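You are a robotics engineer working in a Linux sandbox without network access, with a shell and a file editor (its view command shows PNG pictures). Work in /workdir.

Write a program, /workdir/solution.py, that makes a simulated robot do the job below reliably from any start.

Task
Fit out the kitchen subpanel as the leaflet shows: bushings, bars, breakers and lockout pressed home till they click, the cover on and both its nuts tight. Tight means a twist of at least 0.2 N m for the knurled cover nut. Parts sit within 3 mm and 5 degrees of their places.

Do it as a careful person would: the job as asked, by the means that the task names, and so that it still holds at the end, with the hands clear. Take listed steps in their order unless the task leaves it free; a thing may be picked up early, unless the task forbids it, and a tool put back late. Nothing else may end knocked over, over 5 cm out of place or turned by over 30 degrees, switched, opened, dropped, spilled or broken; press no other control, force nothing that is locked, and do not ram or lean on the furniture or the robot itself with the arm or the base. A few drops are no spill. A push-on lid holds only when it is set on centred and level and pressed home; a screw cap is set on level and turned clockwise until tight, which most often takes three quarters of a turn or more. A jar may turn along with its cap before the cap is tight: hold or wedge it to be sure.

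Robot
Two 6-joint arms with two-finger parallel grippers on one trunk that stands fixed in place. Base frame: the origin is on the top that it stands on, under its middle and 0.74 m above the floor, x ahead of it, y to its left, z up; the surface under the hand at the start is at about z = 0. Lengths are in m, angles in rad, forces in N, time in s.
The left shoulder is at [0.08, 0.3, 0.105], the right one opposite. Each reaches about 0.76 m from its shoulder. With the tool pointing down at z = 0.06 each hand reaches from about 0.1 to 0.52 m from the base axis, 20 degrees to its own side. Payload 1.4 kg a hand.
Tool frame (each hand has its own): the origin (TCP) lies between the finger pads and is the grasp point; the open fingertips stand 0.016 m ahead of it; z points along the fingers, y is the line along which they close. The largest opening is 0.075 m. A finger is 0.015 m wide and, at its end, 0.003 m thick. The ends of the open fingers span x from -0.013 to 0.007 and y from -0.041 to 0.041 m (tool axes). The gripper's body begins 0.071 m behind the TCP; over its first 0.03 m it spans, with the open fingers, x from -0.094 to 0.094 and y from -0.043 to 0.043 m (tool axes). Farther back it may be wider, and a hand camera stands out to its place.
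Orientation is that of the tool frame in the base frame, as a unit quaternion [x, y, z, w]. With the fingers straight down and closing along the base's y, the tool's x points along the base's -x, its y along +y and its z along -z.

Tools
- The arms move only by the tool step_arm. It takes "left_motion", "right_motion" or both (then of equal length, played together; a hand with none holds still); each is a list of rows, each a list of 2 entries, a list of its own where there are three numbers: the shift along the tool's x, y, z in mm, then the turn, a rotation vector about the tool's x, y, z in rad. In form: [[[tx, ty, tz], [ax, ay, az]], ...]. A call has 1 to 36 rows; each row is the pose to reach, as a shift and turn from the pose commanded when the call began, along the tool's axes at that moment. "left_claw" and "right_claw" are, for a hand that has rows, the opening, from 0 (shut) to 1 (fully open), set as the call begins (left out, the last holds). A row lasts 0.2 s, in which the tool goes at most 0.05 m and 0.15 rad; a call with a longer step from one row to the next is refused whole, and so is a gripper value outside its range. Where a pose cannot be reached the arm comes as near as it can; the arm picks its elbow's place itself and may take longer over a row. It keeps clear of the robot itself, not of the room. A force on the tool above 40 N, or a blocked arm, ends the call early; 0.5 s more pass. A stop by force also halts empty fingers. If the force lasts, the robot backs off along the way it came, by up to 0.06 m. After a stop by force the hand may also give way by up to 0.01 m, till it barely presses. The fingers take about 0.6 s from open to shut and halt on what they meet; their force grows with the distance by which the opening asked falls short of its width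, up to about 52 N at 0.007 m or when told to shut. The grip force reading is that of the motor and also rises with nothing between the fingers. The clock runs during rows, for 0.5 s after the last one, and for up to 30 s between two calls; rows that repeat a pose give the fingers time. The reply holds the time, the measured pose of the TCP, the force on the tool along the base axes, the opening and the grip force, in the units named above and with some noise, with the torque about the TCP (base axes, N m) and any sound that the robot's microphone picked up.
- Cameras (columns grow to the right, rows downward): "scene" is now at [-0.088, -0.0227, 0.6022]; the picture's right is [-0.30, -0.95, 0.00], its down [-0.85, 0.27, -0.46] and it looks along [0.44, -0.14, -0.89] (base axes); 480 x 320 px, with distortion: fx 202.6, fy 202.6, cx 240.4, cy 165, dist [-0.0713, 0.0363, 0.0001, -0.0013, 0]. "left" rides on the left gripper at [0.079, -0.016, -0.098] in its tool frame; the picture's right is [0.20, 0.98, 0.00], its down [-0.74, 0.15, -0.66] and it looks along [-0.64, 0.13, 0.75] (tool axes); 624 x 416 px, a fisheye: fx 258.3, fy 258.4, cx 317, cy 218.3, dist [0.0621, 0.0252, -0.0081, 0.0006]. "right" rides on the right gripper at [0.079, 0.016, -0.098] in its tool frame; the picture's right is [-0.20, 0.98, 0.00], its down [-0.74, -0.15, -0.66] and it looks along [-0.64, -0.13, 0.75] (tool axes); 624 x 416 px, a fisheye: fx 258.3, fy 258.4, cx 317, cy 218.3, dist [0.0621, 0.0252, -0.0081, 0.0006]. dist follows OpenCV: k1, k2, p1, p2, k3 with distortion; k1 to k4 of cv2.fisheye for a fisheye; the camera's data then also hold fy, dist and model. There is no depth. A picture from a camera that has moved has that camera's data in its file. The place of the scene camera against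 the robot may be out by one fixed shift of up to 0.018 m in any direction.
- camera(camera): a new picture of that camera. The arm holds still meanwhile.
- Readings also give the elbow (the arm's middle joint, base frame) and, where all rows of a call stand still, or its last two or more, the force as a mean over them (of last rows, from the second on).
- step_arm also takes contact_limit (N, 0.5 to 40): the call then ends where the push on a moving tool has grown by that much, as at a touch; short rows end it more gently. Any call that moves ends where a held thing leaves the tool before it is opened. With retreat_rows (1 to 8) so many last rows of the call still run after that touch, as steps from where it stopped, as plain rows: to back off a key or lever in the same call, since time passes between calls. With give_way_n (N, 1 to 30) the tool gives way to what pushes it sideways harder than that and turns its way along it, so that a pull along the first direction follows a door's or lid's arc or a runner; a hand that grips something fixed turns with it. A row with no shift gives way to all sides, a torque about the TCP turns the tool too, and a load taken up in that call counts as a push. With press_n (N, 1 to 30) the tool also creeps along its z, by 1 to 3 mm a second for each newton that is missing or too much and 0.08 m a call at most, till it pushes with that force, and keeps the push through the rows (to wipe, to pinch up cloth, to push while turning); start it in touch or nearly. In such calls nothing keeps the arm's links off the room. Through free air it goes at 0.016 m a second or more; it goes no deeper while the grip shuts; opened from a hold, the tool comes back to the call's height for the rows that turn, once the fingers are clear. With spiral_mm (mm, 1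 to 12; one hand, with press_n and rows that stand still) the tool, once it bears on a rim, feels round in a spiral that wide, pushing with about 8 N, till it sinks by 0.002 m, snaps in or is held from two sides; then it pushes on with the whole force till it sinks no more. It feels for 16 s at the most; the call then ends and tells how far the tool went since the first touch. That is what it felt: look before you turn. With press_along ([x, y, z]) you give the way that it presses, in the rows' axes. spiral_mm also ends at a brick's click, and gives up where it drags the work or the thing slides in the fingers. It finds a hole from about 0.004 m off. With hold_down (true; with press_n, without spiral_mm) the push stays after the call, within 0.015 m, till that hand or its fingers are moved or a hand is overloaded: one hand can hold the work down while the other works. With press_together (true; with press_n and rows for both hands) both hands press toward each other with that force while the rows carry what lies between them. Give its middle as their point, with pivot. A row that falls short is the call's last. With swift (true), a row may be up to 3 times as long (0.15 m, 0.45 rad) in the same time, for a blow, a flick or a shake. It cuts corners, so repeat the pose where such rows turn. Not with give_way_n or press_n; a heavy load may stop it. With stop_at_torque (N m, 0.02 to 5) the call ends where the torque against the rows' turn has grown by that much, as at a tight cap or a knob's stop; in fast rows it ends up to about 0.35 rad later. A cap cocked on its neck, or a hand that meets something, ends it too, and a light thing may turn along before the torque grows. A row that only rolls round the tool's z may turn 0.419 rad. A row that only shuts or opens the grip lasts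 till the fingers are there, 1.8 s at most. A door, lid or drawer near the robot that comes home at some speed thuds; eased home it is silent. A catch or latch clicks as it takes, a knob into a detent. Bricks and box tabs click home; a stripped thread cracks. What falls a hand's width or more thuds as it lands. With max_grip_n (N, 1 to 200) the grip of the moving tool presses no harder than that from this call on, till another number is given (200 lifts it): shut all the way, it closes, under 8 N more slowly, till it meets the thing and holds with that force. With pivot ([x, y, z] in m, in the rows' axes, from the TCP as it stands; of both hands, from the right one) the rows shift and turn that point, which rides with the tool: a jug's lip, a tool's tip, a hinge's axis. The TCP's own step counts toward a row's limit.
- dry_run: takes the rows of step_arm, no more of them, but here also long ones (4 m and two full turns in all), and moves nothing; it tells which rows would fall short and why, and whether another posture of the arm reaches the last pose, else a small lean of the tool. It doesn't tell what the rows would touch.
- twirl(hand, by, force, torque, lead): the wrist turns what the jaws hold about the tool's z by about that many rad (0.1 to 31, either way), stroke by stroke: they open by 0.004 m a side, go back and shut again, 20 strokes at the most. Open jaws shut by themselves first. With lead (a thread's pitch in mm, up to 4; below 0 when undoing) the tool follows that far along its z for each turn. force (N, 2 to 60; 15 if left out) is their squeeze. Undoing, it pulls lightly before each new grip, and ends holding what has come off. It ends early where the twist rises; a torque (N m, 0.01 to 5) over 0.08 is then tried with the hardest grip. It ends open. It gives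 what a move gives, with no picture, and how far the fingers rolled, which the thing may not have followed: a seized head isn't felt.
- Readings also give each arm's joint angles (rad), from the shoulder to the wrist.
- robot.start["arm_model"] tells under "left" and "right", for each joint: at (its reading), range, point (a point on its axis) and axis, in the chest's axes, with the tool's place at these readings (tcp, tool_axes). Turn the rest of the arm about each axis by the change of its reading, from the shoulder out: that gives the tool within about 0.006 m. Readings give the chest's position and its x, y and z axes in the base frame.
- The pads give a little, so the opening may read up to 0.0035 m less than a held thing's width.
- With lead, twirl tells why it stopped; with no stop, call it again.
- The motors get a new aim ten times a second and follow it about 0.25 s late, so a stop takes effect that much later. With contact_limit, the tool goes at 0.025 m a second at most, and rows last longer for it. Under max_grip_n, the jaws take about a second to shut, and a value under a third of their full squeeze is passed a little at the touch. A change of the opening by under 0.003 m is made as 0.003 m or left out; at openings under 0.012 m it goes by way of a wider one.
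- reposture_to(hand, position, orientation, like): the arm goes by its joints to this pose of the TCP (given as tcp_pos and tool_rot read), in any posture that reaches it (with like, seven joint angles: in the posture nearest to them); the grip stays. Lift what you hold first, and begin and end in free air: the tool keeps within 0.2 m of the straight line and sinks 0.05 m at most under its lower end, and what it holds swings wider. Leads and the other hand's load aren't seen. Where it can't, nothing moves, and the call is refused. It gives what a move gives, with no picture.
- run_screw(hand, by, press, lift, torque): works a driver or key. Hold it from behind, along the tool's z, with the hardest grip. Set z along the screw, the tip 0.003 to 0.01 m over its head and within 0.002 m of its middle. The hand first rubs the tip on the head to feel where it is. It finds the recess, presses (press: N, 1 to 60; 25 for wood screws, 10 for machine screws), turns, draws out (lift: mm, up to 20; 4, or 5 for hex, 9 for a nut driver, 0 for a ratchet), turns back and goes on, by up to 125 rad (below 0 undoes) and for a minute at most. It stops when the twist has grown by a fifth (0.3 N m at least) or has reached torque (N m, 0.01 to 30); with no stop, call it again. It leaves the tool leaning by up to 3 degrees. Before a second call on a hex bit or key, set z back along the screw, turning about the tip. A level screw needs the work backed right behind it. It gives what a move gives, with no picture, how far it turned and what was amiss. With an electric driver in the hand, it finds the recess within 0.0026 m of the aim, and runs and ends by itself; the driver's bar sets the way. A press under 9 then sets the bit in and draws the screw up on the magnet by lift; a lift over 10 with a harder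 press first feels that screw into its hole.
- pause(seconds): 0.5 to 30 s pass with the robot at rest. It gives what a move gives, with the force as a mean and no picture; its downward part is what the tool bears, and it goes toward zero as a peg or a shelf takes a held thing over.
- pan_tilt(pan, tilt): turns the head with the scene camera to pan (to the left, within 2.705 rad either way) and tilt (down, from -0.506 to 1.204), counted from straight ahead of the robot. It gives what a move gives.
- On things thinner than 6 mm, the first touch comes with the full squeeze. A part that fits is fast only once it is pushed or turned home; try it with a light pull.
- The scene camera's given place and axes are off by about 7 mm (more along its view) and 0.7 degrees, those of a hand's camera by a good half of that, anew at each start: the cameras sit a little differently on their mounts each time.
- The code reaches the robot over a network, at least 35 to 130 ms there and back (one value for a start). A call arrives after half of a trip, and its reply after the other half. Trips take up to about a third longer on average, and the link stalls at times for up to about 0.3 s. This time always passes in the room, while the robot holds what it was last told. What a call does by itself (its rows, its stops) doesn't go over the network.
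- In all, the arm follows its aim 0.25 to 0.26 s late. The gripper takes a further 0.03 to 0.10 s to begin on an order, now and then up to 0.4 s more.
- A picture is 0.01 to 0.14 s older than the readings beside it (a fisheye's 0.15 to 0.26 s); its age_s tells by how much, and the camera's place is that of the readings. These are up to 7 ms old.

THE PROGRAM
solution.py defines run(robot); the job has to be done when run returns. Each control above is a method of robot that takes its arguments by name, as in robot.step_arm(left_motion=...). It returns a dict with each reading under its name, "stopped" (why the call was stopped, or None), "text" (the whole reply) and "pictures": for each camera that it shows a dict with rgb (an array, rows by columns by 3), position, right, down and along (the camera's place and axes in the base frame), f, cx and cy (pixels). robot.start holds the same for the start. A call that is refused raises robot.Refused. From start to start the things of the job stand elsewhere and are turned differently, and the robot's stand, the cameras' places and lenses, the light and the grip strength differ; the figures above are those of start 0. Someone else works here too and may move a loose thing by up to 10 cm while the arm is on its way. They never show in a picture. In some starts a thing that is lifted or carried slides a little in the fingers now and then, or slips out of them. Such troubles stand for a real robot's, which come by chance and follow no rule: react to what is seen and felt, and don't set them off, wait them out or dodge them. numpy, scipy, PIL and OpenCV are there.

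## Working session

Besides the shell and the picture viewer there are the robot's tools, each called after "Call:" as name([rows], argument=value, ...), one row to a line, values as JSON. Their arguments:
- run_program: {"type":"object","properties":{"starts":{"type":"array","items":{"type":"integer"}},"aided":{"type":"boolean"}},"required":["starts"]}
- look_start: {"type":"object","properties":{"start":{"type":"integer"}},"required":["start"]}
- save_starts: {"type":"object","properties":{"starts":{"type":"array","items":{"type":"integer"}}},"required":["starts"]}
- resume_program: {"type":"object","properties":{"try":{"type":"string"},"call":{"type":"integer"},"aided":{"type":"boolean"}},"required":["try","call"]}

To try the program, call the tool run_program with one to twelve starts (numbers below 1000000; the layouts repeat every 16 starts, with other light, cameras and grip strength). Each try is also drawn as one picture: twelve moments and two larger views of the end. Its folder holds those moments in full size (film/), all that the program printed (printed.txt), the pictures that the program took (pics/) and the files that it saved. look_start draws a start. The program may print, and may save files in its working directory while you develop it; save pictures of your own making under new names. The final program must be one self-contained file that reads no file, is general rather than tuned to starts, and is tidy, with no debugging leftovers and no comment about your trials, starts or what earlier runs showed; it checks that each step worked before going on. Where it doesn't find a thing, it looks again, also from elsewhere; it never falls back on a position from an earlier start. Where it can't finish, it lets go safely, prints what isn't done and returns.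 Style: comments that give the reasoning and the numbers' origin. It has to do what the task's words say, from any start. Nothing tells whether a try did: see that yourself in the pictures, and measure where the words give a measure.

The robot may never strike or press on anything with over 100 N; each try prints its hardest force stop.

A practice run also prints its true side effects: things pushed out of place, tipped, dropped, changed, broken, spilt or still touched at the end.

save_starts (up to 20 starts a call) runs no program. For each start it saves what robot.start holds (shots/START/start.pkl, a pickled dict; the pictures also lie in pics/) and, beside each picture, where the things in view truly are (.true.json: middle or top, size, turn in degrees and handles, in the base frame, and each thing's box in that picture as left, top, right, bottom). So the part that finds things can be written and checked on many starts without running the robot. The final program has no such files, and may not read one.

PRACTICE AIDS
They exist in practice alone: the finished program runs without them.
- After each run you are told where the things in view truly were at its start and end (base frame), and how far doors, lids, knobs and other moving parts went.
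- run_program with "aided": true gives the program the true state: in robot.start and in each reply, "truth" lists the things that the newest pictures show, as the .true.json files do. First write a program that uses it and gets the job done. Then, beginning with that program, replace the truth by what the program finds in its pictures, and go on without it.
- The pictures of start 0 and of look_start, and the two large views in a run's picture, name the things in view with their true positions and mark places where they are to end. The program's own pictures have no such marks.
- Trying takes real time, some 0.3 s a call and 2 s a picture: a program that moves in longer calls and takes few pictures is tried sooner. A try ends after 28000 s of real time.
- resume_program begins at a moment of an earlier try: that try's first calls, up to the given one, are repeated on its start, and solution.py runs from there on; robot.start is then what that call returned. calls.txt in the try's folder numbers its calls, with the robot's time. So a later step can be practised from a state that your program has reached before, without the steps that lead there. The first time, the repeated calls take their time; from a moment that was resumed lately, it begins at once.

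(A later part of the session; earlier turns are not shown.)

```bash
cd /workdir && cat src/c_vision.py src/c_vision2.py
```

```text
# ----------------------------------------------------------------------------
# Seeing: a shape is laid over a picture and moved until its edges lie on the
# picture's edges.  That gives its pose against the camera to a few tenths of a
# millimetre, whatever the arm's readings are worth.
# ----------------------------------------------------------------------------

class Thing:
    """A shape at a pose in the base frame."""

    def __init__(self, kind, T, shape=None):
        self.kind, self.T, self.shape = kind, T, shape or SHAPES[kind]
        self.seen_in = None  # the view that its pose comes from
        self.facing = 0.0    # how much better it has fitted this way round than turned about

    def at(self, T):
        return Thing(self.kind, T, self.shape)

    @property
    def middle(self):
        return apply(self.T, self.shape.middle)

    def distance(self, points):
        return self.shape.distance(apply(inv(self.T), points))


# share: how many of the edge points that should show were found; count: how many should show.
Fit = namedtuple("Fit", "T information share count")
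Trace = namedtuple("Trace", "depth thing solid tint")


class View:
    """A picture, where its camera is believed to be, and which pixels the hand leaves free."""

    def __init__(self, pic, place):
        self.lens, self.place = Lens(pic), place
        self.rgb = pic["rgb"].astype(np.float32)
        self.free = np.ones(self.rgb.shape[:2], np.uint8)
        if self.lens.fisheye:  # its picture is a disc as wide as the frame
            self.free = cv2.circle(0 * self.free, self.lens.c.round().astype(int), self.lens.size[0] // 2 - 6, 1, -1)

    def pixel(self, X):
        return self.lens.pixel(apply(inv(self.place), X))

    def rays(self, uv):
        return self.lens.ray(uv) @ self.place[:3, :3].T

    def hide(self, points, rim=2):
        """Marks what a convex body with these points hides."""
        hull = cv2.convexHull(self.pixel(points).round().astype(np.int32))
        cv2.fillConvexPoly(self.free, hull, 0)
        cv2.polylines(self.free, [hull], True, 0, 2 * rim)

    def inside(self, X):
        X = apply(inv(self.place), X)
        uv = self.lens.pixel(X)
        return (X[:, 2] > 0.3 * np.linalg.norm(X, axis=1)) & (uv > 2).all(1) & (uv < np.subtract(self.lens.size, 3)).all(1)

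    def shows(self, X):
        ok = self.inside(X)
        u, v = self.pixel(X[ok]).round().astype(int).T
        ok[ok] = self.free[v, u] > 0
        return ok

    def trace(self, things, uv):
        """What the pixels should show if the things stood on the bare bench."""
        rays, eye, n = self.rays(uv), self.place[:3, 3], len(uv)
        out = Trace(np.full(n, np.inf), np.full(n, -1), np.zeros(n, int), np.tile(tint(COLOURS["wood"]), (n, 1)))
        for i, thing in enumerate(things):
            to = thing.middle - eye
            near = np.flatnonzero(to @ to - np.maximum(rays @ to, 0) ** 2 < thing.shape.radius ** 2)
            if len(near):
                depth, solid, face = thing.shape.cast(apply(inv(thing.T), eye), rays[near] @ thing.T[:3, :3])
                first = depth < out.depth[near]
                near, solid = near[first], solid[first]
                out.depth[near], out.thing[near], out.solid[near] = depth[first], i, solid
                out.tint[near] = thing.shape.tint[solid] - thing.shape.shade[solid] * (face[first, None] != 2)
        return out

    def normals(self, X, D):
        """The pixels of edge points, the normals of their edges, and how broadside the edges are seen."""
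        uv = self.pixel(X)
        along = (self.pixel(X + 1e-4 * D) - uv) / 1e-4
        broad = np.linalg.norm(along, axis=1) * np.linalg.norm(X - self.place[:3, 3], axis=1) / self.lens.f[0]
        return uv, unit(along)[:, ::-1] * (-1, 1), broad

    def outline(self, thing, others):
        """The thing's edge points that should show as a step in colour:
        points, normals in the picture, the steps, and weights."""
        eye = self.place[:3, 3]
        edges = thing.shape.edges(apply(inv(thing.T), eye))
        shown = self.shows(apply(thing.T, edges[0]))
        P, D, K, weight = (column[shown] for column in edges)
        X = apply(thing.T, P)
        uv, N, broad = self.normals(X, D @ thing.T[:3, :3].T)
        hits = self.trace([thing] + others, np.vstack([uv + s * N for s in (-0.3, 0.3, -1.6, 1.6)]))
        depth, which, solid, colour = (a.reshape(4, len(P), *a.shape[1:]) for a in hits)
        gap = depth[:2] - np.linalg.norm(X - eye, axis=1)
        own = (which[:2] == 0) & (solid[:2] == K) & (np.abs(gap) < 3 * MM)
        # The lens blurs edges that lie close together into one step, of which this edge must make a fair part.
        own_step, step = colour[1] - colour[0], colour[3] - colour[2]
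        size = np.linalg.norm(step, axis=1)
        alone = np.linalg.norm(step - own_step, axis=1) < 0.5 * size
        # A mere change of shade carries a gleam and shifts with the light.
        mere_shade = np.abs(own_step[:, 1:]).max(1) + np.maximum(np.abs(own_step[:, 0]) - SHADE, 0) < 1e-3
        ok = own.any(0) & (gap.min(0) > -3 * MM) & (broad > 0.3) & (size > 0.2) \
            & (alone | ~mere_shade & ((own_step * step).sum(1) > 0.35 * size ** 2))
        return P[ok], N[ok], step[ok], (weight * np.minimum(1, broad) * np.where(alone & ~mere_shade, 1, 0.3))[ok]

    def find_edges(self, uv, N, step, reach):
        """Along each normal: how far off the expected step in colour lies, and how clear it is."""
        s = np.arange(-reach - 1.5, reach + 1.6, 0.5)
        profile = 0
        for aside in (-1, 0, 1):
            at = (uv[:, None] + s[:, None] * N[:, None] + aside * (N[:, None, ::-1] * (1, -1))).astype(np.float32)
            profile = profile + cv2.remap(self.rgb, at, None, cv2.INTER_CUBIC, borderMode=cv2.BORDER_REPLICATE) / 3
        colour, s, i = tint(np.maximum(profile, 0)), s[2:-2], np.arange(len(uv))
        # The lens spreads an edge so that about 0.45 of a sure step lies within two pixels.
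        rise = np.einsum("nsc,nc->ns", colour[:, 4:] - colour[:, :-4], step / (0.45 * (step ** 2).sum(1))[:, None])
        peak = np.pad((rise[:, 1:-1] >= rise[:, :-2]) & (rise[:, 1:-1] > rise[:, 2:]), ((0, 0), (1, 1)))
        score = peak * np.clip(rise, 0, 1) * np.exp(-0.5 * (s / reach) ** 2)
        j = score.argmax(1)
        # In logs the peak leans to the dark side, so the edge is placed by the plain values.
        across = profile[i, np.minimum(j + 5, len(s) + 3)] - profile[i, np.maximum(j - 1, 0)]
        plain = np.einsum("nsc,nc->ns", profile[:, 4:] - profile[:, :-4], across)
        mass = np.maximum(plain - 0.5 * plain[i, j, None], 0) * (np.abs(s - s[j, None]) <= 1.6)
        found = (score[i, j] > 0.12) & (mass.sum(1) > 0)
        return (mass * s).sum(1) / (mass.sum(1) + 1e-9), found * np.clip(rise[i, j], 0, 1)

    def adjust(self, T, spread, outline, reaches):
        """Moves the pose T, known to within `spread` (a twist of sigmas), onto the picture's edges,
        seeking them within ever fewer pixels."""
        start, prior = T, np.diag(np.asarray(spread, float) ** -2.0)
        fit = Fit(T, np.zeros((6, 6)), 0.0, 0)
        for reach in reaches:
            P, N, step, weight = outline(T)
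            if len(P) < 10:
                return Fit(T, np.zeros((6, 6)), 0.0, len(P))
            local = inv(self.place) @ T
            X = apply(local, P)
            off, clear = self.find_edges(self.lens.pixel(X), N, step, reach)
            A = np.einsum("na,nak->nk", N, self.lens.slope(X)) @ local[:3, :3]
            J, d = np.c_[A, np.cross(P, A)], np.zeros(6)
            # An edge is good to half a pixel, but neighbours err alike: count 60 points at most.
            trust, weight = weight, weight * clear * min(1, 60 / weight.sum()) / 0.5 ** 2
            for scale in reach * np.array([1.0, 0.6, 0.4, 0.3, 0.3]):
                w = weight / (1 + ((off - J @ d) / scale) ** 2) ** 2
                information = (J.T * w) @ J
                d = np.linalg.solve(information + prior, J.T @ (w * off) + prior @ twist_to(T, start))
            T = moved(T, d)
            fit = Fit(T, information, float(np.average((np.abs(off - J @ d) < 0.9) & (clear > 0.25), weights=trust)), len(P))
        return fit

    def fit(self, thing, others, spread, reaches=(6, 4, 2.5, 2)):
        return self.adjust(thing.T, spread, lambda T: self.outline(thing.at(T), others), reaches)

    def edges_on(self, thing, others):
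        """Like `outline`, but the edges that this very picture shows on the thing, screws and print included."""
        root = np.sqrt(cv2.GaussianBlur(self.rgb, (0, 0), 0.8) + 12)  # in roots the grain is the same everywhere
        gy, gx = np.gradient(root, axis=(0, 1))
        strength = np.sqrt((gx * gx + gy * gy).sum(2))
        v, u = np.nonzero((strength > 0.16) & (self.free > 0))
        turn = np.arctan2(2 * (gx * gy).sum(2), (gx * gx - gy * gy).sum(2))[v, u] / 2
        uv, N = np.c_[u, v].astype(float), np.c_[np.cos(turn), np.sin(turn)]

        def beside(image, s):
            return map_coordinates(image, (uv + s * N).T[::-1], order=1, mode="nearest")

        ridge = strength[v, u] > np.maximum(beside(strength, -1), beside(strength, 1))
        uv, N = uv[ridge], N[ridge]
        step = np.stack([beside(channel, 2) - beside(channel, -2) for channel in np.moveaxis(tint(root ** 2 - 12), 2, 0)], 1)
        off, clear = self.find_edges(uv, N, step, 1.5)
        uv = uv + off[:, None] * N
        sides = [self.trace([thing] + others, uv + s * N) for s in (-2.5, 0, 2.5)]
        depth = np.min([np.where(side.thing == 0, side.depth, np.inf) for side in sides], 0)
        ok = np.isfinite(depth) & (clear > 0.5) & (np.abs(off) < 1)
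        P = apply(inv(thing.T), self.place[:3, 3] + self.rays(uv[ok]) * depth[ok, None])
        return P, N[ok], step[ok], np.minimum(1, np.linalg.norm(step[ok], axis=1) / 0.3)


def spread_of(shift, height, tilt, turn):
    """Sigmas of a pose, from mm and degrees."""
    return np.array([shift * MM, shift * MM, height * MM, tilt * DEG, tilt * DEG, turn * DEG])


# ----------------------------------------------------------------------------
# Finding: patches of a thing's colour give places to try; there its whole
# colouring is matched for a rough pose, which the edge fit then has to confirm.
# ----------------------------------------------------------------------------

BENCH = np.array([(0.0, -0.78), (0.75, 0.48)])  # the bench top ahead of the robot: least and greatest x, y

# For each kind: the colour that gives it away, that patch's middle and width (mm), the angle after
# which it looks the same (degrees), and how far its middle may be from where the patch seems to be.
Mark = namedtuple("Mark", "colour middle width period span")
MARKS = dict(box=Mark("green", (-30, -52, 22), 30, 360, 30), cover=Mark("label", (-68, 0, 3), 30, 360, 24),
             bushing=Mark("orange", (0, 0, 16), 26, 0, 9), nut=Mark("brass", (0, 0, 9), 22, 0, 9),
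             neutral=Mark("white", (0, 0, 10), 14, 180, 33), ground=Mark("green", (0, 0, 8), 14, 180, 33),
             lockout=Mark("red", (0, 0, 14), 20, 180, 21), main=Mark("black", (0, 0, 40), 50, 360, 30),
             yellow=Mark("yellow", (0, 0, 51), 24, 360, 21), blue=Mark("blue", (0, 0, 51), 24, 360, 21),
             white=Mark("white", (0, 0, 40), 28, 360, 30))
BREAKERS = ("main", "yellow", "blue", "white")


def grid(xs, ys):
    return np.stack(np.meshgrid(xs, ys, indexing="ij"), -1).reshape(-1, 2)


def on_bench(xy):
    return ((xy >= BENCH[0]) & (xy <= BENCH[1])).all(-1)


def overlap(thing, others):
    """Whether the thing's core lies where another thing already is."""
    core = apply(thing.T, thing.shape.middle + np.outer((-0.6, -0.3, 0, 0.3, 0.6), thing.shape.half * (1, 1, 0)))
    return any(other.distance(core).min() < (15 if other.kind == "leaflet" else 2) * MM for other in others)


class Finder:
    """Looks for things in one view."""

    def __init__(self, view):
        self.view, self.maps = view, {}
        # Brightness and colour cast differ from picture to picture; the bench's wood is the standard.
        rgb = cv2.GaussianBlur(view.rgb, (0, 0), 0.7)
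        spots = np.c_[grid(*np.linspace(*BENCH, 90).T), np.zeros(90 * 90)]
        u, v = view.pixel(spots[view.shows(spots)]).round().astype(int).T
        wood = rgb[v, u][np.linalg.norm((tint(rgb[v, u]) - tint(COLOURS["wood"]))[:, 1:], axis=1) < 0.22]
        self.tint = tint(rgb * (np.divide(COLOURS["wood"], np.median(wood, axis=0)) if len(wood) > 50 else 1))

    def likeness(self, colour):
        """From 0 to 1 for each pixel: how well it passes for that material, lit or in shade.
        Saturation changes with the light far more than hue does."""
        if colour not in self.maps:
            level, a, b = tint(COLOURS[colour])
            strength = math.hypot(a, b)
            light, x, y = np.moveaxis(self.tint, -1, 0)
            darkest = level - (0.3 if colour in ("white", "paper") else 0.6)  # darker white would be grey
            off = ((light - np.clip(light, darkest, level + 0.3)) / 0.12) ** 2 \
                + (((a * x + b * y) / strength - strength) / (0.05 + 0.19 * strength)) ** 2 \
                + ((a * y - b * x) / strength / (0.05 + 0.06 * strength)) ** 2
            self.maps[colour] = np.float32(1 / (1 + (off / 3) ** 2))
        return self.maps[colour]

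    def evidence(self, colour, X):
        """For each point: up to 1 where it shows in that colour, down to -1 where bare wood shows, 0 if hidden."""
        if ("evidence", colour) not in self.maps:
            own = self.likeness(colour)
            wood = self.likeness("wood")
            self.maps["evidence", colour] = (own - 0.3 * (1 - own) - 0.7 * wood * (1 - own)) * self.view.free
        uv = self.view.pixel(X).astype(np.float32)
        return cv2.remap(self.maps["evidence", colour], uv, None, cv2.INTER_LINEAR, borderValue=0)

    def patches(self, kind, others, most=6, within=np.inf):
        """Middles of the clearest patches of the kind's colour that none of the other things explains."""
        mark, cell = MARKS[kind], 4 * MM
        xs, ys = (np.arange(a, b, cell) for a, b in BENCH.T)
        X = np.c_[grid(xs, ys), np.full(len(xs) * len(ys), mark.middle[2] * MM)]
        level = np.zeros(len(X), np.float32)
        eye = self.view.place[:3, 3]
        behind = eye + (X - eye) * eye[2] / (eye[2] - X[0, 2])  # beyond the bench there is wall, as pale as a part
        seen = np.flatnonzero(self.view.shows(X) & on_bench(behind[:, :2]) & (np.linalg.norm(X - eye, axis=1) < within))
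        uv = self.view.pixel(X[seen])
        u, v = uv.round().astype(int).T
        level[seen] = self.likeness(mark.colour)[v, u] * (1 - 0.7 * self.likeness("wood")[v, u])
        coloured = level[seen] > 0.15
        if coloured.any():
            level[seen[coloured]] *= self.view.trace(others, uv[coloured]).thing < 0
        level = cv2.GaussianBlur(level.reshape(len(xs), len(ys)), (0, 0), 0.35 * mark.width * MM / cell).ravel()
        found = []
        while len(found) < most and level.max() > 0.17:
            found.append(X[level.argmax()])
            level[np.linalg.norm(X - found[-1], axis=1) < (mark.span + mark.width / 2) * MM] = 0
        return found

    def pattern(self, thing, others):
        """Points on the thing's visible skin and just outside its outline, in its own axes, by colour."""
        view, eye = self.view, self.view.place[:3, 3]
        uv = view.pixel(apply(thing.T, thing.shape.edges(UP)[0]))
        cell = max(1.0, np.sqrt(np.ptp(uv, axis=0).prod() / (3000 if thing.shape.radius > 0.1 else 350)))
        us, vs = (np.arange(a - 2.5 * cell, b + 2.5 * cell, cell) for a, b in zip(uv.min(0), uv.max(0)))
        uv = grid(us, vs)
        hits, clear = view.trace([thing] + others, uv), view.trace([thing], uv).thing < 0
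        skin = hits.thing == 0
        ring = clear & (hits.thing < 0) & (cv2.dilate(np.uint8(skin).reshape(len(us), -1), np.ones((5, 5))).ravel() > 0)
        depth = np.where(skin, hits.depth, norm(thing.middle - eye))
        P = apply(inv(thing.T), eye + view.rays(uv) * depth[:, None])
        colours = np.array([s.colour for s in thing.shape.solids])[hits.solid * skin]
        return {c: P[skin & (colours == c)] for c in set(colours[skin])}, P[ring]

    def match(self, thing, others, shifts):
        """How well the thing's colouring fits at each level shift of its pose, from -1 to 1."""
        (skin, ring), key = self.pattern(thing, others), MARKS[thing.kind].colour
        if not skin:
            return np.full(len(shifts), -1.0)
        total, weights = 0, 0
        for colour, P in skin.items():  # a small patch of its own colour tells more than its size
            weight = np.sqrt(len(P)) * (2 if colour == key else 1)
            total += weight * self.evidence(colour, apply(thing.T, P[::1 + len(P) // 150]) + shifts[:, None]).mean(1)
            weights += weight
        if len(ring) == 0:
            return total / weights
        spill = self.evidence(key, apply(thing.T, ring[::1 + len(ring) // 150]) + shifts[:, None])
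        return total / weights - np.maximum(spill, 0).mean(1)

    def poses_at(self, kind, patch, others, turns=None):
        """The likeliest upright poses, each with its match, of a thing whose mark is near that patch."""
        mark = MARKS[kind]
        steps = np.linspace(-1, 1, 11) * mark.span * MM
        shifts = np.c_[grid(steps, steps), np.zeros(len(steps) ** 2)]
        found = []
        for yaw in np.arange(-mark.period / 2, mark.period / 2 + 1e-3 * (not mark.period), 12) * DEG if turns is None else turns:
            T = flat(*(patch - rot(UP * yaw) @ mark.middle * MM)[:2], yaw)
            scores = self.match(Thing(kind, T), others, shifts)
            found.append((scores.max(), shifted(T, shifts[scores.argmax()])))
        best = []
        for score, T in sorted(found, key=lambda f: -f[0]):
            if all(abs(wrap(yaw_of(T) - yaw_of(other), mark.period * DEG)) > 20 * DEG for _, other in best):
                best.append((score, T))
        return [(score, T) for score, T in best[:3] if score > best[0][0] - 0.15]

    def confirm(self, kind, T, others):
        """Fits the edges from a rough pose.  Returns a mark out of 1 for edges and colouring, and the fit."""
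        fit = self.view.fit(Thing(kind, T), others, spread_of(6, 3, 1, 10), (7, 5, 3, 2, 2))
        match = self.match(Thing(kind, fit.T), others, np.zeros((1, 3)))[0] if fit.count >= 30 else 0.0
        return (2 * fit.share + match) / 3 * np.clip(match / 0.25, 0, 1), fit

    def best_of(self, kind, poses, others):
        return max((self.confirm(kind, T, others) for T in poses), key=lambda tried: tried[0], default=(0.0, None))

    def face(self, thing, others):
        """A breaker's ends differ only by its handle and screw, so the evidence of views is added up."""
        if thing.kind in BREAKERS and thing.facing < 0.25:
            (mark, fit), (turned, other) = (self.confirm(thing.kind, thing.T @ flat(0, 0, a), others) for a in (0, np.pi))
            thing.facing += (mark - turned) * min(1.0, fit.count / 200) ** 2
            if thing.facing < 0:
                thing.T, thing.facing = other.T, -thing.facing

    def refind(self, thing, others):
        """The mark and fit of a known thing.  From one posture to the next it seems to move some mm."""
        best = self.best_of(thing.kind, [thing.T], others)
        if best[0] < 0.65:
            mark = MARKS[thing.kind]
            turns = yaw_of(thing.T) + (np.array([-12, 0, 12]) * DEG if mark.period else np.zeros(1))
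            poses = [T for _, T in self.poses_at(thing.kind, apply(thing.T, np.array(mark.middle) * MM), others, turns)]
            best = max(best, self.best_of(thing.kind, poses, others), key=lambda tried: tried[0])
        return best

    def search(self, kind, others, within):
        """The things of that kind that show, apart from the other things, the best first."""
        found = []
        for patch in self.patches(kind, others, within=within):
            around = others + [thing for _, thing in found]
            mark, fit = self.best_of(kind, [T for match, T in self.poses_at(kind, patch, around) if match > 0.05], around)
            if mark > 0.56 and fit.count >= 45 and not overlap(Thing(kind, fit.T), around):
                found.append((mark, Thing(kind, fit.T)))
        return [thing for _, thing in sorted(found, key=lambda f: -f[0])]

    def leaflet(self, box):
        """The leaflet stands behind the box: its pale lower margin, with wood before and beside it."""
        slant = SHAPES["leaflet"].lean
        edge = [(0, y, z) for y in np.linspace(-0.2, 0.2, 30) for z in (0.003, 0.009)]
        sides = [(0, y, z) for y in (-0.207, -0.2, 0.2, 0.207) for z in np.linspace(0.01, 0.25, 14)]
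        around = [(x, y, 0) for y in np.linspace(-0.22, 0.22, 30) for x in (-0.006, -0.018)]
        around += [(0, y, z) for y in (-0.23, -0.217, 0.217, 0.23) for z in np.linspace(0.0, 0.1, 12)]
        places = apply(box.T, np.c_[grid(np.arange(0.11, 0.31, 0.005), np.arange(-0.2, 0.12, 0.006)), np.zeros(40 * 54)])
        hidden = copy.copy(self.view)
        hidden.free = self.view.free.copy()
        hidden.hide(apply(box.T, box.shape.edges(UP)[0]), 1)
        paper = (self.likeness("paper") * (self.tint[..., 0] > tint(COLOURS["wood"])[0]) - self.likeness("wood")) * hidden.free
        best = (-np.inf, None)
        for yaw in yaw_of(box.T) + np.arange(-25, 26, 2.5) * DEG:
            inner, outer = (cv2.remap(paper, self.view.pixel(np.array(P) @ slant @ rot(UP * yaw).T + places[:, None])
                                      .astype(np.float32), None, cv2.INTER_LINEAR).mean(1) for P in (edge + sides, around))
            k = (inner - outer).argmax()
            best = max(best, (inner[k] - outer[k], flat(*places[k, :2], yaw)), key=lambda b: b[0])
        return best
```

```bash
cd /workdir && cat src/d_body.py src/e_arm.py
```

```text
# ----------------------------------------------------------------------------
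# The robot's body: where an arm is for given joint angles, and what room it needs.
# ----------------------------------------------------------------------------

class Chain:
    """One arm's kinematics in closed form.  The six angles are: swing about the base, rise of the
    upper arm, bend of the elbow, bend of the wrist, sideways lean and roll of the tool."""

    def __init__(self, model, chest):
        used = [0, 1, 3, 4, 5, 6]  # the model's third joint is fixed
        point, axis = np.array(model["point"])[used] + chest, np.array(model["axis"])[used]
        tool = pose(np.array(model["tcp"]) + chest, Rotation.from_matrix(np.array(model["tool_axes"]).T).as_matrix())
        wrist = point[5] + axis[5] * (axis[5] @ (point[4] - point[5]))  # where the last two axes meet
        self.base, self.wrist = point[0] * (1, 1, 0), apply(inv(tool), wrist)
        out = unit((wrist - self.base) * (1, 1, 0))
        in_plane = np.c_[(np.vstack([point[1:4], wrist]) - self.base) @ out, np.r_[point[1:4, 2], wrist[2]]]
        self.shoulder, self.links = in_plane[0], np.linalg.norm(np.diff(in_plane, axis=0), axis=1)
        rising = np.cross(out, UP)
        sense = np.sign((axis * [UP, rising, rising, rising, out, -tool[:3, 2]]).sum(1))
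        ends = self.solve(tool) + (sense * (np.array(model["range"])[used].T - np.array(model["at"])[used]))
        self.low, self.high = ends.min(0), ends.max(0)

    def solve(self, T):
        """The angles for a tool pose.  Beyond reach the elbow's angle passes its limit."""
        x, y, z = T[:3, :3] @ self.wrist + T[:3, 3] - self.base
        swing = math.atan2(y, x)
        M = rot(-swing * UP) @ T[:3, :3] * (-1, 1, -1)
        lean, side, roll = math.atan2(-M[0, 2], M[2, 2]), -math.asin(np.clip(M[1, 2], -1, 1)), math.atan2(M[1, 0], M[1, 1])
        a, b, c = self.links
        r, h = math.hypot(x, y) - c * math.sin(lean) - self.shoulder[0], z + c * math.cos(lean) - self.shoulder[1]
        cosine = (r * r + h * h - a * a - b * b) / (2 * a * b)
        elbow = -math.acos(max(cosine, -1)) if cosine < 1 else cosine - 1
        rise = math.atan2(h, r) - math.atan2(b * math.sin(elbow), a + b * math.cos(elbow))
        return np.array([swing, rise, elbow, lean - rise - elbow, side, roll])

    def bones(self, q):
        """The shoulder, elbow, wrist joint and wrist centre."""
        slopes = np.cumsum(q[1:4]) - (0, 0, np.pi / 2)
        r = self.shoulder[0] + np.cumsum(np.r_[0, self.links * np.cos(slopes)])
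        z = self.shoulder[1] + np.cumsum(np.r_[0, self.links * np.sin(slopes)])
        return self.base + np.c_[r * math.cos(q[0]), r * math.sin(q[0]), z]

    def tool(self, q):
        R = rot(UP * q[0]) @ rot((0, -q[1:4].sum(), 0)) @ rot((q[4], 0, 0)) @ hand_down(q[5])
        return pose(self.bones(q)[3] - R @ self.wrist, R)

    def slack(self, q):
        """How far the nearest joint is from its limit.  A nearly straight elbow counts as a limit too."""
        return min((q - self.low).min(), (self.high - q).min(), -0.3 - q[2])

    def spheres(self, q):
        """The forearm and the wrist motor, which sticks out ahead: rows of centre and radius."""
        _, elbow, joint, wrist = self.bones(q)
        lean = q[1:4].sum()
        ahead = np.array([math.cos(q[0]) * math.cos(lean), math.sin(q[0]) * math.cos(lean), math.sin(lean)])
        centres = np.vstack([np.linspace(elbow, joint, 7), wrist + np.outer((0, 0.035, 0.07), ahead)])
        return np.c_[centres, np.full(len(centres), 0.043)]


FULL_OPENING = 0.075
TIP = 16 * MM  # the fingertips stand this far ahead of the TCP

# A finger's cross-sections in tool axes (mm), measured from its outline in the hand cameras:
# z, back edge x, front edge x, and its inner and outer face counted outward from the pad.
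FINGER = np.array([(15.3, -4.8, 7, 0, 2.3), (-11.0, -27.3, 7, 0, 7.1), (-50.3, -64.4, 7, 3.2, 23.4),
                   (-71.0, -85.0, 7, 3.2, 30.0)]) * MM


def finger_piece(k, spacing):
    """Points on the skin of the left-hand finger, shut, between two of its cross-sections."""
    points = []
    for z, back, front, inner, outer in np.linspace(FINGER[k], FINGER[k + 1], 2 + int((FINGER[k, 0] - FINGER[k + 1, 0]) / spacing)):
        xs, ys = np.linspace(back, front, 2 + int((front - back) / spacing)), np.linspace(inner, outer, 2 + int((outer - inner) / spacing))
        points += [(x, y, z) for x in xs for y in ys if x in (xs[0], xs[-1]) or y in (ys[0], ys[-1])]
    return np.array(points)


FINGER_PIECES = [finger_piece(0, 4 * MM), finger_piece(1, 6 * MM), finger_piece(2, 12 * MM)]
# The slide that carries the fingers, from the figures given for the gripper's body.
SLIDE = np.array(list(itertools.product(np.linspace(-0.085, 0, 6), np.linspace(-0.06, 0.06, 7), [-0.083])))


def finger_points(opening):
    return [(piece + (0, opening / 2, 0)) * (1, side, 1) for side in (-1, 1) for piece in FINGER_PIECES]


def finger_outline(opening):
    """Points and directions round the fingers' ends, as their own camera sees them."""
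    z, back, front, inner, outer = FINGER[:3].T
    loop = np.vstack([np.c_[front, outer, z][::-1], [(front[0], 0, z[0])], np.c_[back, inner, z]])
    points, directions = [], []
    for side in (-1, 1):
        corners = (loop + (0, opening / 2, 0)) * (1, side, 1)
        for a, b, n, part in zip(corners, corners[1:], (20, 14, 1, 5, 14, 10), (1, 1, 1, 1, 1, 0.6)):
            points.append(a + np.outer((np.arange(n) + 0.5) / n * part, b - a))
            directions.append(np.tile(side * unit(b - a), (n, 1)))
    return np.vstack(points), np.vstack(directions)


def hand_spheres(opening, camera):
    """The hand in tool axes as rows of centre and radius: fingers, slide, motor, camera and its stick."""
    groups = [(np.vstack(finger_points(opening)), 0.0), (SLIDE, 0.013),
              (np.array([(-0.044, 0, z) for z in (-0.11, -0.14)]), 0.04),
              (camera[None, :3, 3] - 0.008 * camera[:3, 2], 0.021),
              (np.linspace(camera[:3, 3] - 0.03 * camera[:3, 2], (-0.03, 0, -0.13), 5), 0.012)]
    return np.vstack([np.c_[centres, np.full(len(centres), r)] for centres, r in groups])


def placed(T, spheres):
    return np.c_[apply(T, spheres[:, :3]), spheres[:, 3]]


def clearance(spheres, things, enough=0.03):
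    """The least distance from the spheres to the things, up to `enough`."""
    least = enough
    for thing in things:
        local = apply(inv(thing.T), spheres[:, :3])
        near = (np.abs(local - thing.shape.middle) - thing.shape.half).max(1) - spheres[:, 3] < least
        if near.any():
            least = min(least, (thing.shape.distance(local[near]) - spheres[near, 3]).min())
    return least


class Calibration:
    """What lies between an arm's readings and where it truly is.  It is fitted to sightings of the
    box, which is screwed to the bench, and of the arm's own fingers."""

    # Sigmas before any sighting.  The cameras' are those given; the joints' cover the stated 2 to 6 degrees.
    SPREAD = np.r_[np.full(6, 2.5 * DEG),         # each joint's offset
                   np.full(4, 1.5 * DEG),         # four joints' sag under the arm's weight
                   spread_of(20, 1, 1, 1)[:3],    # the base's shift against where the box is taken to be
                   spread_of(5, 5, 0.4, 0.4)]     # the camera's shift and turn on its mount
    UNEXPLAINED = spread_of(0.5, 0.5, 0.15, 0.15)  # what this model leaves over in one sighting

    def __init__(self, chain, camera):
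        self.chain, self.given_camera = chain, camera
        self.values = np.zeros(len(self.SPREAD))
        self.sightings, self.fingers = [], None

    def _error(self, q, values):
        rise, slope, lean = np.cumsum(q[1:4])
        levers = (0, math.cos(rise) + math.cos(slope) - 1, math.cos(slope) + math.sin(lean) / 2 - 1,
                  math.sin(lean) * math.cos(q[4]), math.sin(q[4]) * math.cos(lean), 0)
        return values[:6] + np.r_[0, values[6:10], 0] * levers

    def tool(self, q, values=None):
        """Where the tool is when the joints read q."""
        values = self.values if values is None else values
        return shifted(self.chain.tool(q + self._error(q, values)), values[10:13])

    def solve(self, T):
        """What the joints read when the tool is at T."""
        true = self.chain.solve(shifted(T, -self.values[10:13]))
        return true - self._error(true - self._error(true, self.values), self.values)

    def camera(self, values=None):
        """The camera in tool axes."""
        return moved(self.given_camera, (self.values if values is None else values)[13:])

    def note_box(self, q, view, fit):
        """Keeps one sighting: the box as the camera saw it with the joints at q."""
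        seen = inv(view.place) @ fit.T
        self.sightings.append((q, seen, self._weight(seen, fit.information, self.UNEXPLAINED)))

    def note_fingers(self, view, fit):
        seen = inv(view.place) @ fit.T
        self.fingers = (seen, self._weight(seen, fit.information, self.UNEXPLAINED / 3))

    @staticmethod
    def _weight(seen, information, noise):
        """Turns a twist at the camera into errors of unit size."""
        R, p = seen[:3, :3], seen[:3, 3]
        to_camera = np.block([[R, np.cross(p, R.T).T], [np.zeros((3, 3)), R]])
        covariance = to_camera @ np.linalg.inv(information + np.eye(6)) @ to_camera.T + np.diag(noise ** 2)
        return np.linalg.inv(np.linalg.cholesky(covariance))

    def refit(self, box):
        def errors(values):
            camera = self.camera(values)
            rows = [w @ twist_to(self.tool(q, values) @ camera, box @ inv(seen)) for q, seen, w in self.sightings[-40:]]
            rows = [row / (1 + row @ row / 20) ** 0.25 for row in rows]  # a bad sighting must not pull hard
            if self.fingers:
                rows.append(self.fingers[1] @ twist_to(camera, inv(self.fingers[0])))
            return np.concatenate(rows + [values / self.SPREAD])

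        self.values = least_squares(errors, self.values, x_scale=self.SPREAD, method="lm", ftol=1e-3).x


# ----------------------------------------------------------------------------
# Moving an arm.  All poses here are true poses; the calibration turns them into readings.
# ----------------------------------------------------------------------------

class Trouble(Exception):
    """A step didn't go as planned.  The job looks again and retries."""


def ramp(rows):
    """Fractions of a way that would take `rows` rows at full speed, begun and ended gently."""
    for n in itertools.count(1):
        steps = np.minimum(np.minimum(np.arange(n), np.arange(n)[::-1]) + 0.7, 2.5) / 2.5
        if steps.sum() >= rows:
            return np.cumsum(steps) / steps.sum()


class Arm:
    ROW_SHIFT, ROW_TURN = 0.04, 0.13  # a little under what one row may do
    STIFFNESS = 3500.0                # N/m, as measured by pressing on the bench

    def __init__(self, robot, side):
        self.robot, self.side, start = robot, side, robot.start
        self.chain = Chain(start["arm_model"][side], np.array(start["chest position"]))
        self.snaps = 0  # how often something was heard to snap home
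        self.take(start)
        self.aim = self.reading  # the pose last commanded, from which rows are counted
        self.calibration = Calibration(self.chain, inv(self.reading) @ camera_place(start["pictures"][side]))
        self.bias = np.zeros(6)  # added to the joints' aims against their friction
        self.held = self.grasp = None  # the thing in the fingers, in tool axes, and how it was taken
        self.as_gripped = None         # its pose and its edges at the moment of the grip
        self.aim_guessed = False

    def take(self, reply):
        turn = Rotation.from_quat(reply[self.side + "_tool_rot"]).as_matrix()
        self.reading = pose(reply[self.side + "_tcp_pos"], turn)
        self.q = self.chain.solve(self.reading)
        self.opening, self.force = reply[self.side + "_width"], np.array(reply[self.side + "_force"])
        self.reply = reply
        self.listen(reply)

    def listen(self, reply):
        heard = [line for line in reply.get("text", "").splitlines() if line.startswith("heard")]
        self.snaps += any("snap" in line or "click" in line for line in heard)

    @property
    def T(self):
        return self.calibration.tool(self.q)

    def solve(self, T):
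        return self.calibration.solve(T)

    def slack(self, T):
        return self.chain.slack(self.solve(T))

    def look(self):
        reply = self.robot.camera(camera=self.side)
        self.listen(reply)
        if "heard" in reply["text"]: dev_print("  note camera", reply["text"])  #DEV
        pic = reply["pictures"][self.side]
        view = self.view_of(pic)
        dev_picture(self, pic, view)  #DEV
        return view

    def view_of(self, pic, q=None):
        """The picture as taken from here, or as it would be with the joints at q and the fingers open."""
        T, opening = (self.T, self.opening) if q is None else (self.calibration.tool(q), FULL_OPENING)
        view = View(pic, T @ self.calibration.camera())
        for points in finger_points(opening) + [np.vstack([SLIDE + (0.01, 0, 0.018), SLIDE - (0, 0, 0.04)])]:
            view.hide(apply(T, points))
        return view

    def find_fingers(self, view):
        """Measures how the camera sits by the dark outline of the empty fingers."""
        P, D = finger_outline(self.opening)
        view = copy.copy(view)
        view.place = self.calibration.given_camera

        def outline(T):
            normals = view.normals(apply(T, P), D @ T[:3, :3].T)[1]
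            return P, normals, np.tile((0.7, 0.0, 0.0), (len(P), 1)), np.ones(len(P))

        fits = [view.adjust(pose(np.array(shift) * MM), spread_of(6, 6, 0.4, 0.4), outline, (16, 10, 6, 4, 2, 2))
                for shift in ((0, 0, 0), (5, 0, 0), (-5, 0, 0), (0, 5, 0), (0, -5, 0))]
        return view, max(fits, key=lambda fit: fit.share)

    def play(self, joints, opening=None, **options):
        """Runs through rows of joint angles.  Returns why it was stopped, or None."""
        if any(self.chain.slack(q) < 0 for q in joints):
            raise Trouble("the way is out of reach")
        for first in range(0, len(joints), 36):
            poses = [self.chain.tool(q) for q in joints[first:first + 36]]
            twists = [twist_to(self.aim, T) for T in poses]
            arguments = {self.side + "_motion": [[list(t[:3] / MM), list(t[3:])] for t in twists], **options}
            if opening is not None:
                arguments[self.side + "_claw"] = float(np.clip(opening / FULL_OPENING, 0, 1))
            self.take(self.robot.step_arm(**arguments))
            self.aim = poses[-1]
            dev_move(self, arguments)  #DEV
            if self.reply["stopped"] or "out of reach" in self.reply["text"]:
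                self.aim, self.bias = self.reading, np.zeros(6)
                return self.reply["stopped"] or "out of reach"
        return None

    def rows_through(self, waypoints, pace=1.0):
        """Rows from the present aim through joint angles, slowing at each."""
        rows, a = [], self.chain.solve(self.aim)
        for b in waypoints:
            poses = [self.chain.tool(q) for q in np.linspace(a, b, 7)]
            steps = np.array([twist_to(A, B) for A, B in zip(poses, poses[1:])]) * 6
            shift, turn = np.linalg.norm(steps[:, :3], axis=1).max(), np.linalg.norm(steps[:, 3:], axis=1).max()
            rows += [a + f * (b - a) for f in ramp(max(shift / self.ROW_SHIFT / pace, turn / self.ROW_TURN))]
            a = b
        return rows

    def rows_to(self, T, pace=0.4):
        """Rows along the straight line to a pose."""
        start = self.calibration.tool(self.chain.solve(self.aim) - self.bias)
        way = twist_to(start, T)
        rows = max(norm(way[:3]) / self.ROW_SHIFT / pace, norm(way[3:]) / self.ROW_TURN)
        return [self.solve(blend(start, T, f)) + self.bias for f in ramp(rows)]

    def free_move(self, rows, opening=None, rest=1):
        """A move that should touch nothing."""
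        stopped = self.play(rows + rows[-1:] * rest, opening)
        if stopped:
            raise Trouble(f"the {self.side} arm was stopped: {stopped}")
        if np.abs(self.chain.solve(self.aim) - self.q).max() > 0.025:  # more than friction leaves
            self.aim = self.reading
        elif self.aim_guessed:
            self.aim = pose(self.reading[:3, 3], self.aim[:3, :3])
        self.aim_guessed = False

    def follow(self, waypoints, opening=None, pace=1.0):
        self.bias = np.zeros(6)
        self.free_move(self.rows_through(waypoints, pace), opening)

    def line(self, T, opening=None, pace=0.4, rest=1):
        self.free_move(self.rows_to(T, pace), opening, rest)

    def settle(self, T, point=(0, 0, 0), within=0.7 * MM):
        """Friction leaves the joints a few mrad short, so their aims are nudged until the given
        point of the tool stands where it should.  Height matters less than place."""
        for _ in range(4):
            off = (apply(T, point) - apply(self.T, point)) * (1, 1, 0.6)
            if norm(off) < within and norm(twist_to(self.T, T)[3:]) < 0.7 * DEG:
                break
            self.bias = np.clip(self.bias + 0.8 * (self.solve(T) - self.q), -0.02, 0.02)
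            self.line(T, rest=0)

    def grip(self, opening, rows=4):
        """Opens or shuts the fingers where the hand stands."""
        return self.play([self.chain.solve(self.aim)] * rows, opening)

    def press(self, force, seconds, down=-UP, **options):
        """Creeps along `down` till it pushes with that force."""
        along = list(self.T[:3, :3].T @ down)
        if not self.play([self.chain.solve(self.aim)] * round(seconds / 0.2), press_n=force, press_along=along, **options):
            # The creep stays in the commanded pose, by an amount that isn't told.
            down = self.aim[:3, :3] @ along
            sunk = (self.reading[:3, 3] - self.aim[:3, 3]) @ down + max(0, -self.force @ down) / self.STIFFNESS
            self.aim, self.aim_guessed = shifted(self.aim, down * sunk), True

    def nudge(self, shift):
        """Moves the aim, and with it the push if the tool is against something."""
        return self.play([self.chain.solve(shifted(self.aim, shift))] * 3)

    def twirl(self, **options):
        self.take(self.robot.twirl(hand=self.side, **options))
        self.aim, self.bias, self.aim_guessed = self.reading, np.zeros(6), True
        dev_move(self, options)  #DEV
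        return self.reply["text"]

    def spheres(self, q, hand):
        """The whole arm at the joint angles q, given the hand's spheres in tool axes."""
        return np.vstack([placed(self.calibration.tool(q), hand), self.chain.spheres(q)])

    def hand(self, opening=None, held=None):
        """The hand's spheres, with those of a thing in it."""
        hand = hand_spheres(self.opening if opening is None else opening, self.calibration.camera())
        if held is None:
            return hand
        points = apply(held.T, held.shape.edges(UP)[0][::2])
        return np.vstack([hand, np.c_[points, np.zeros(len(points))]])
```

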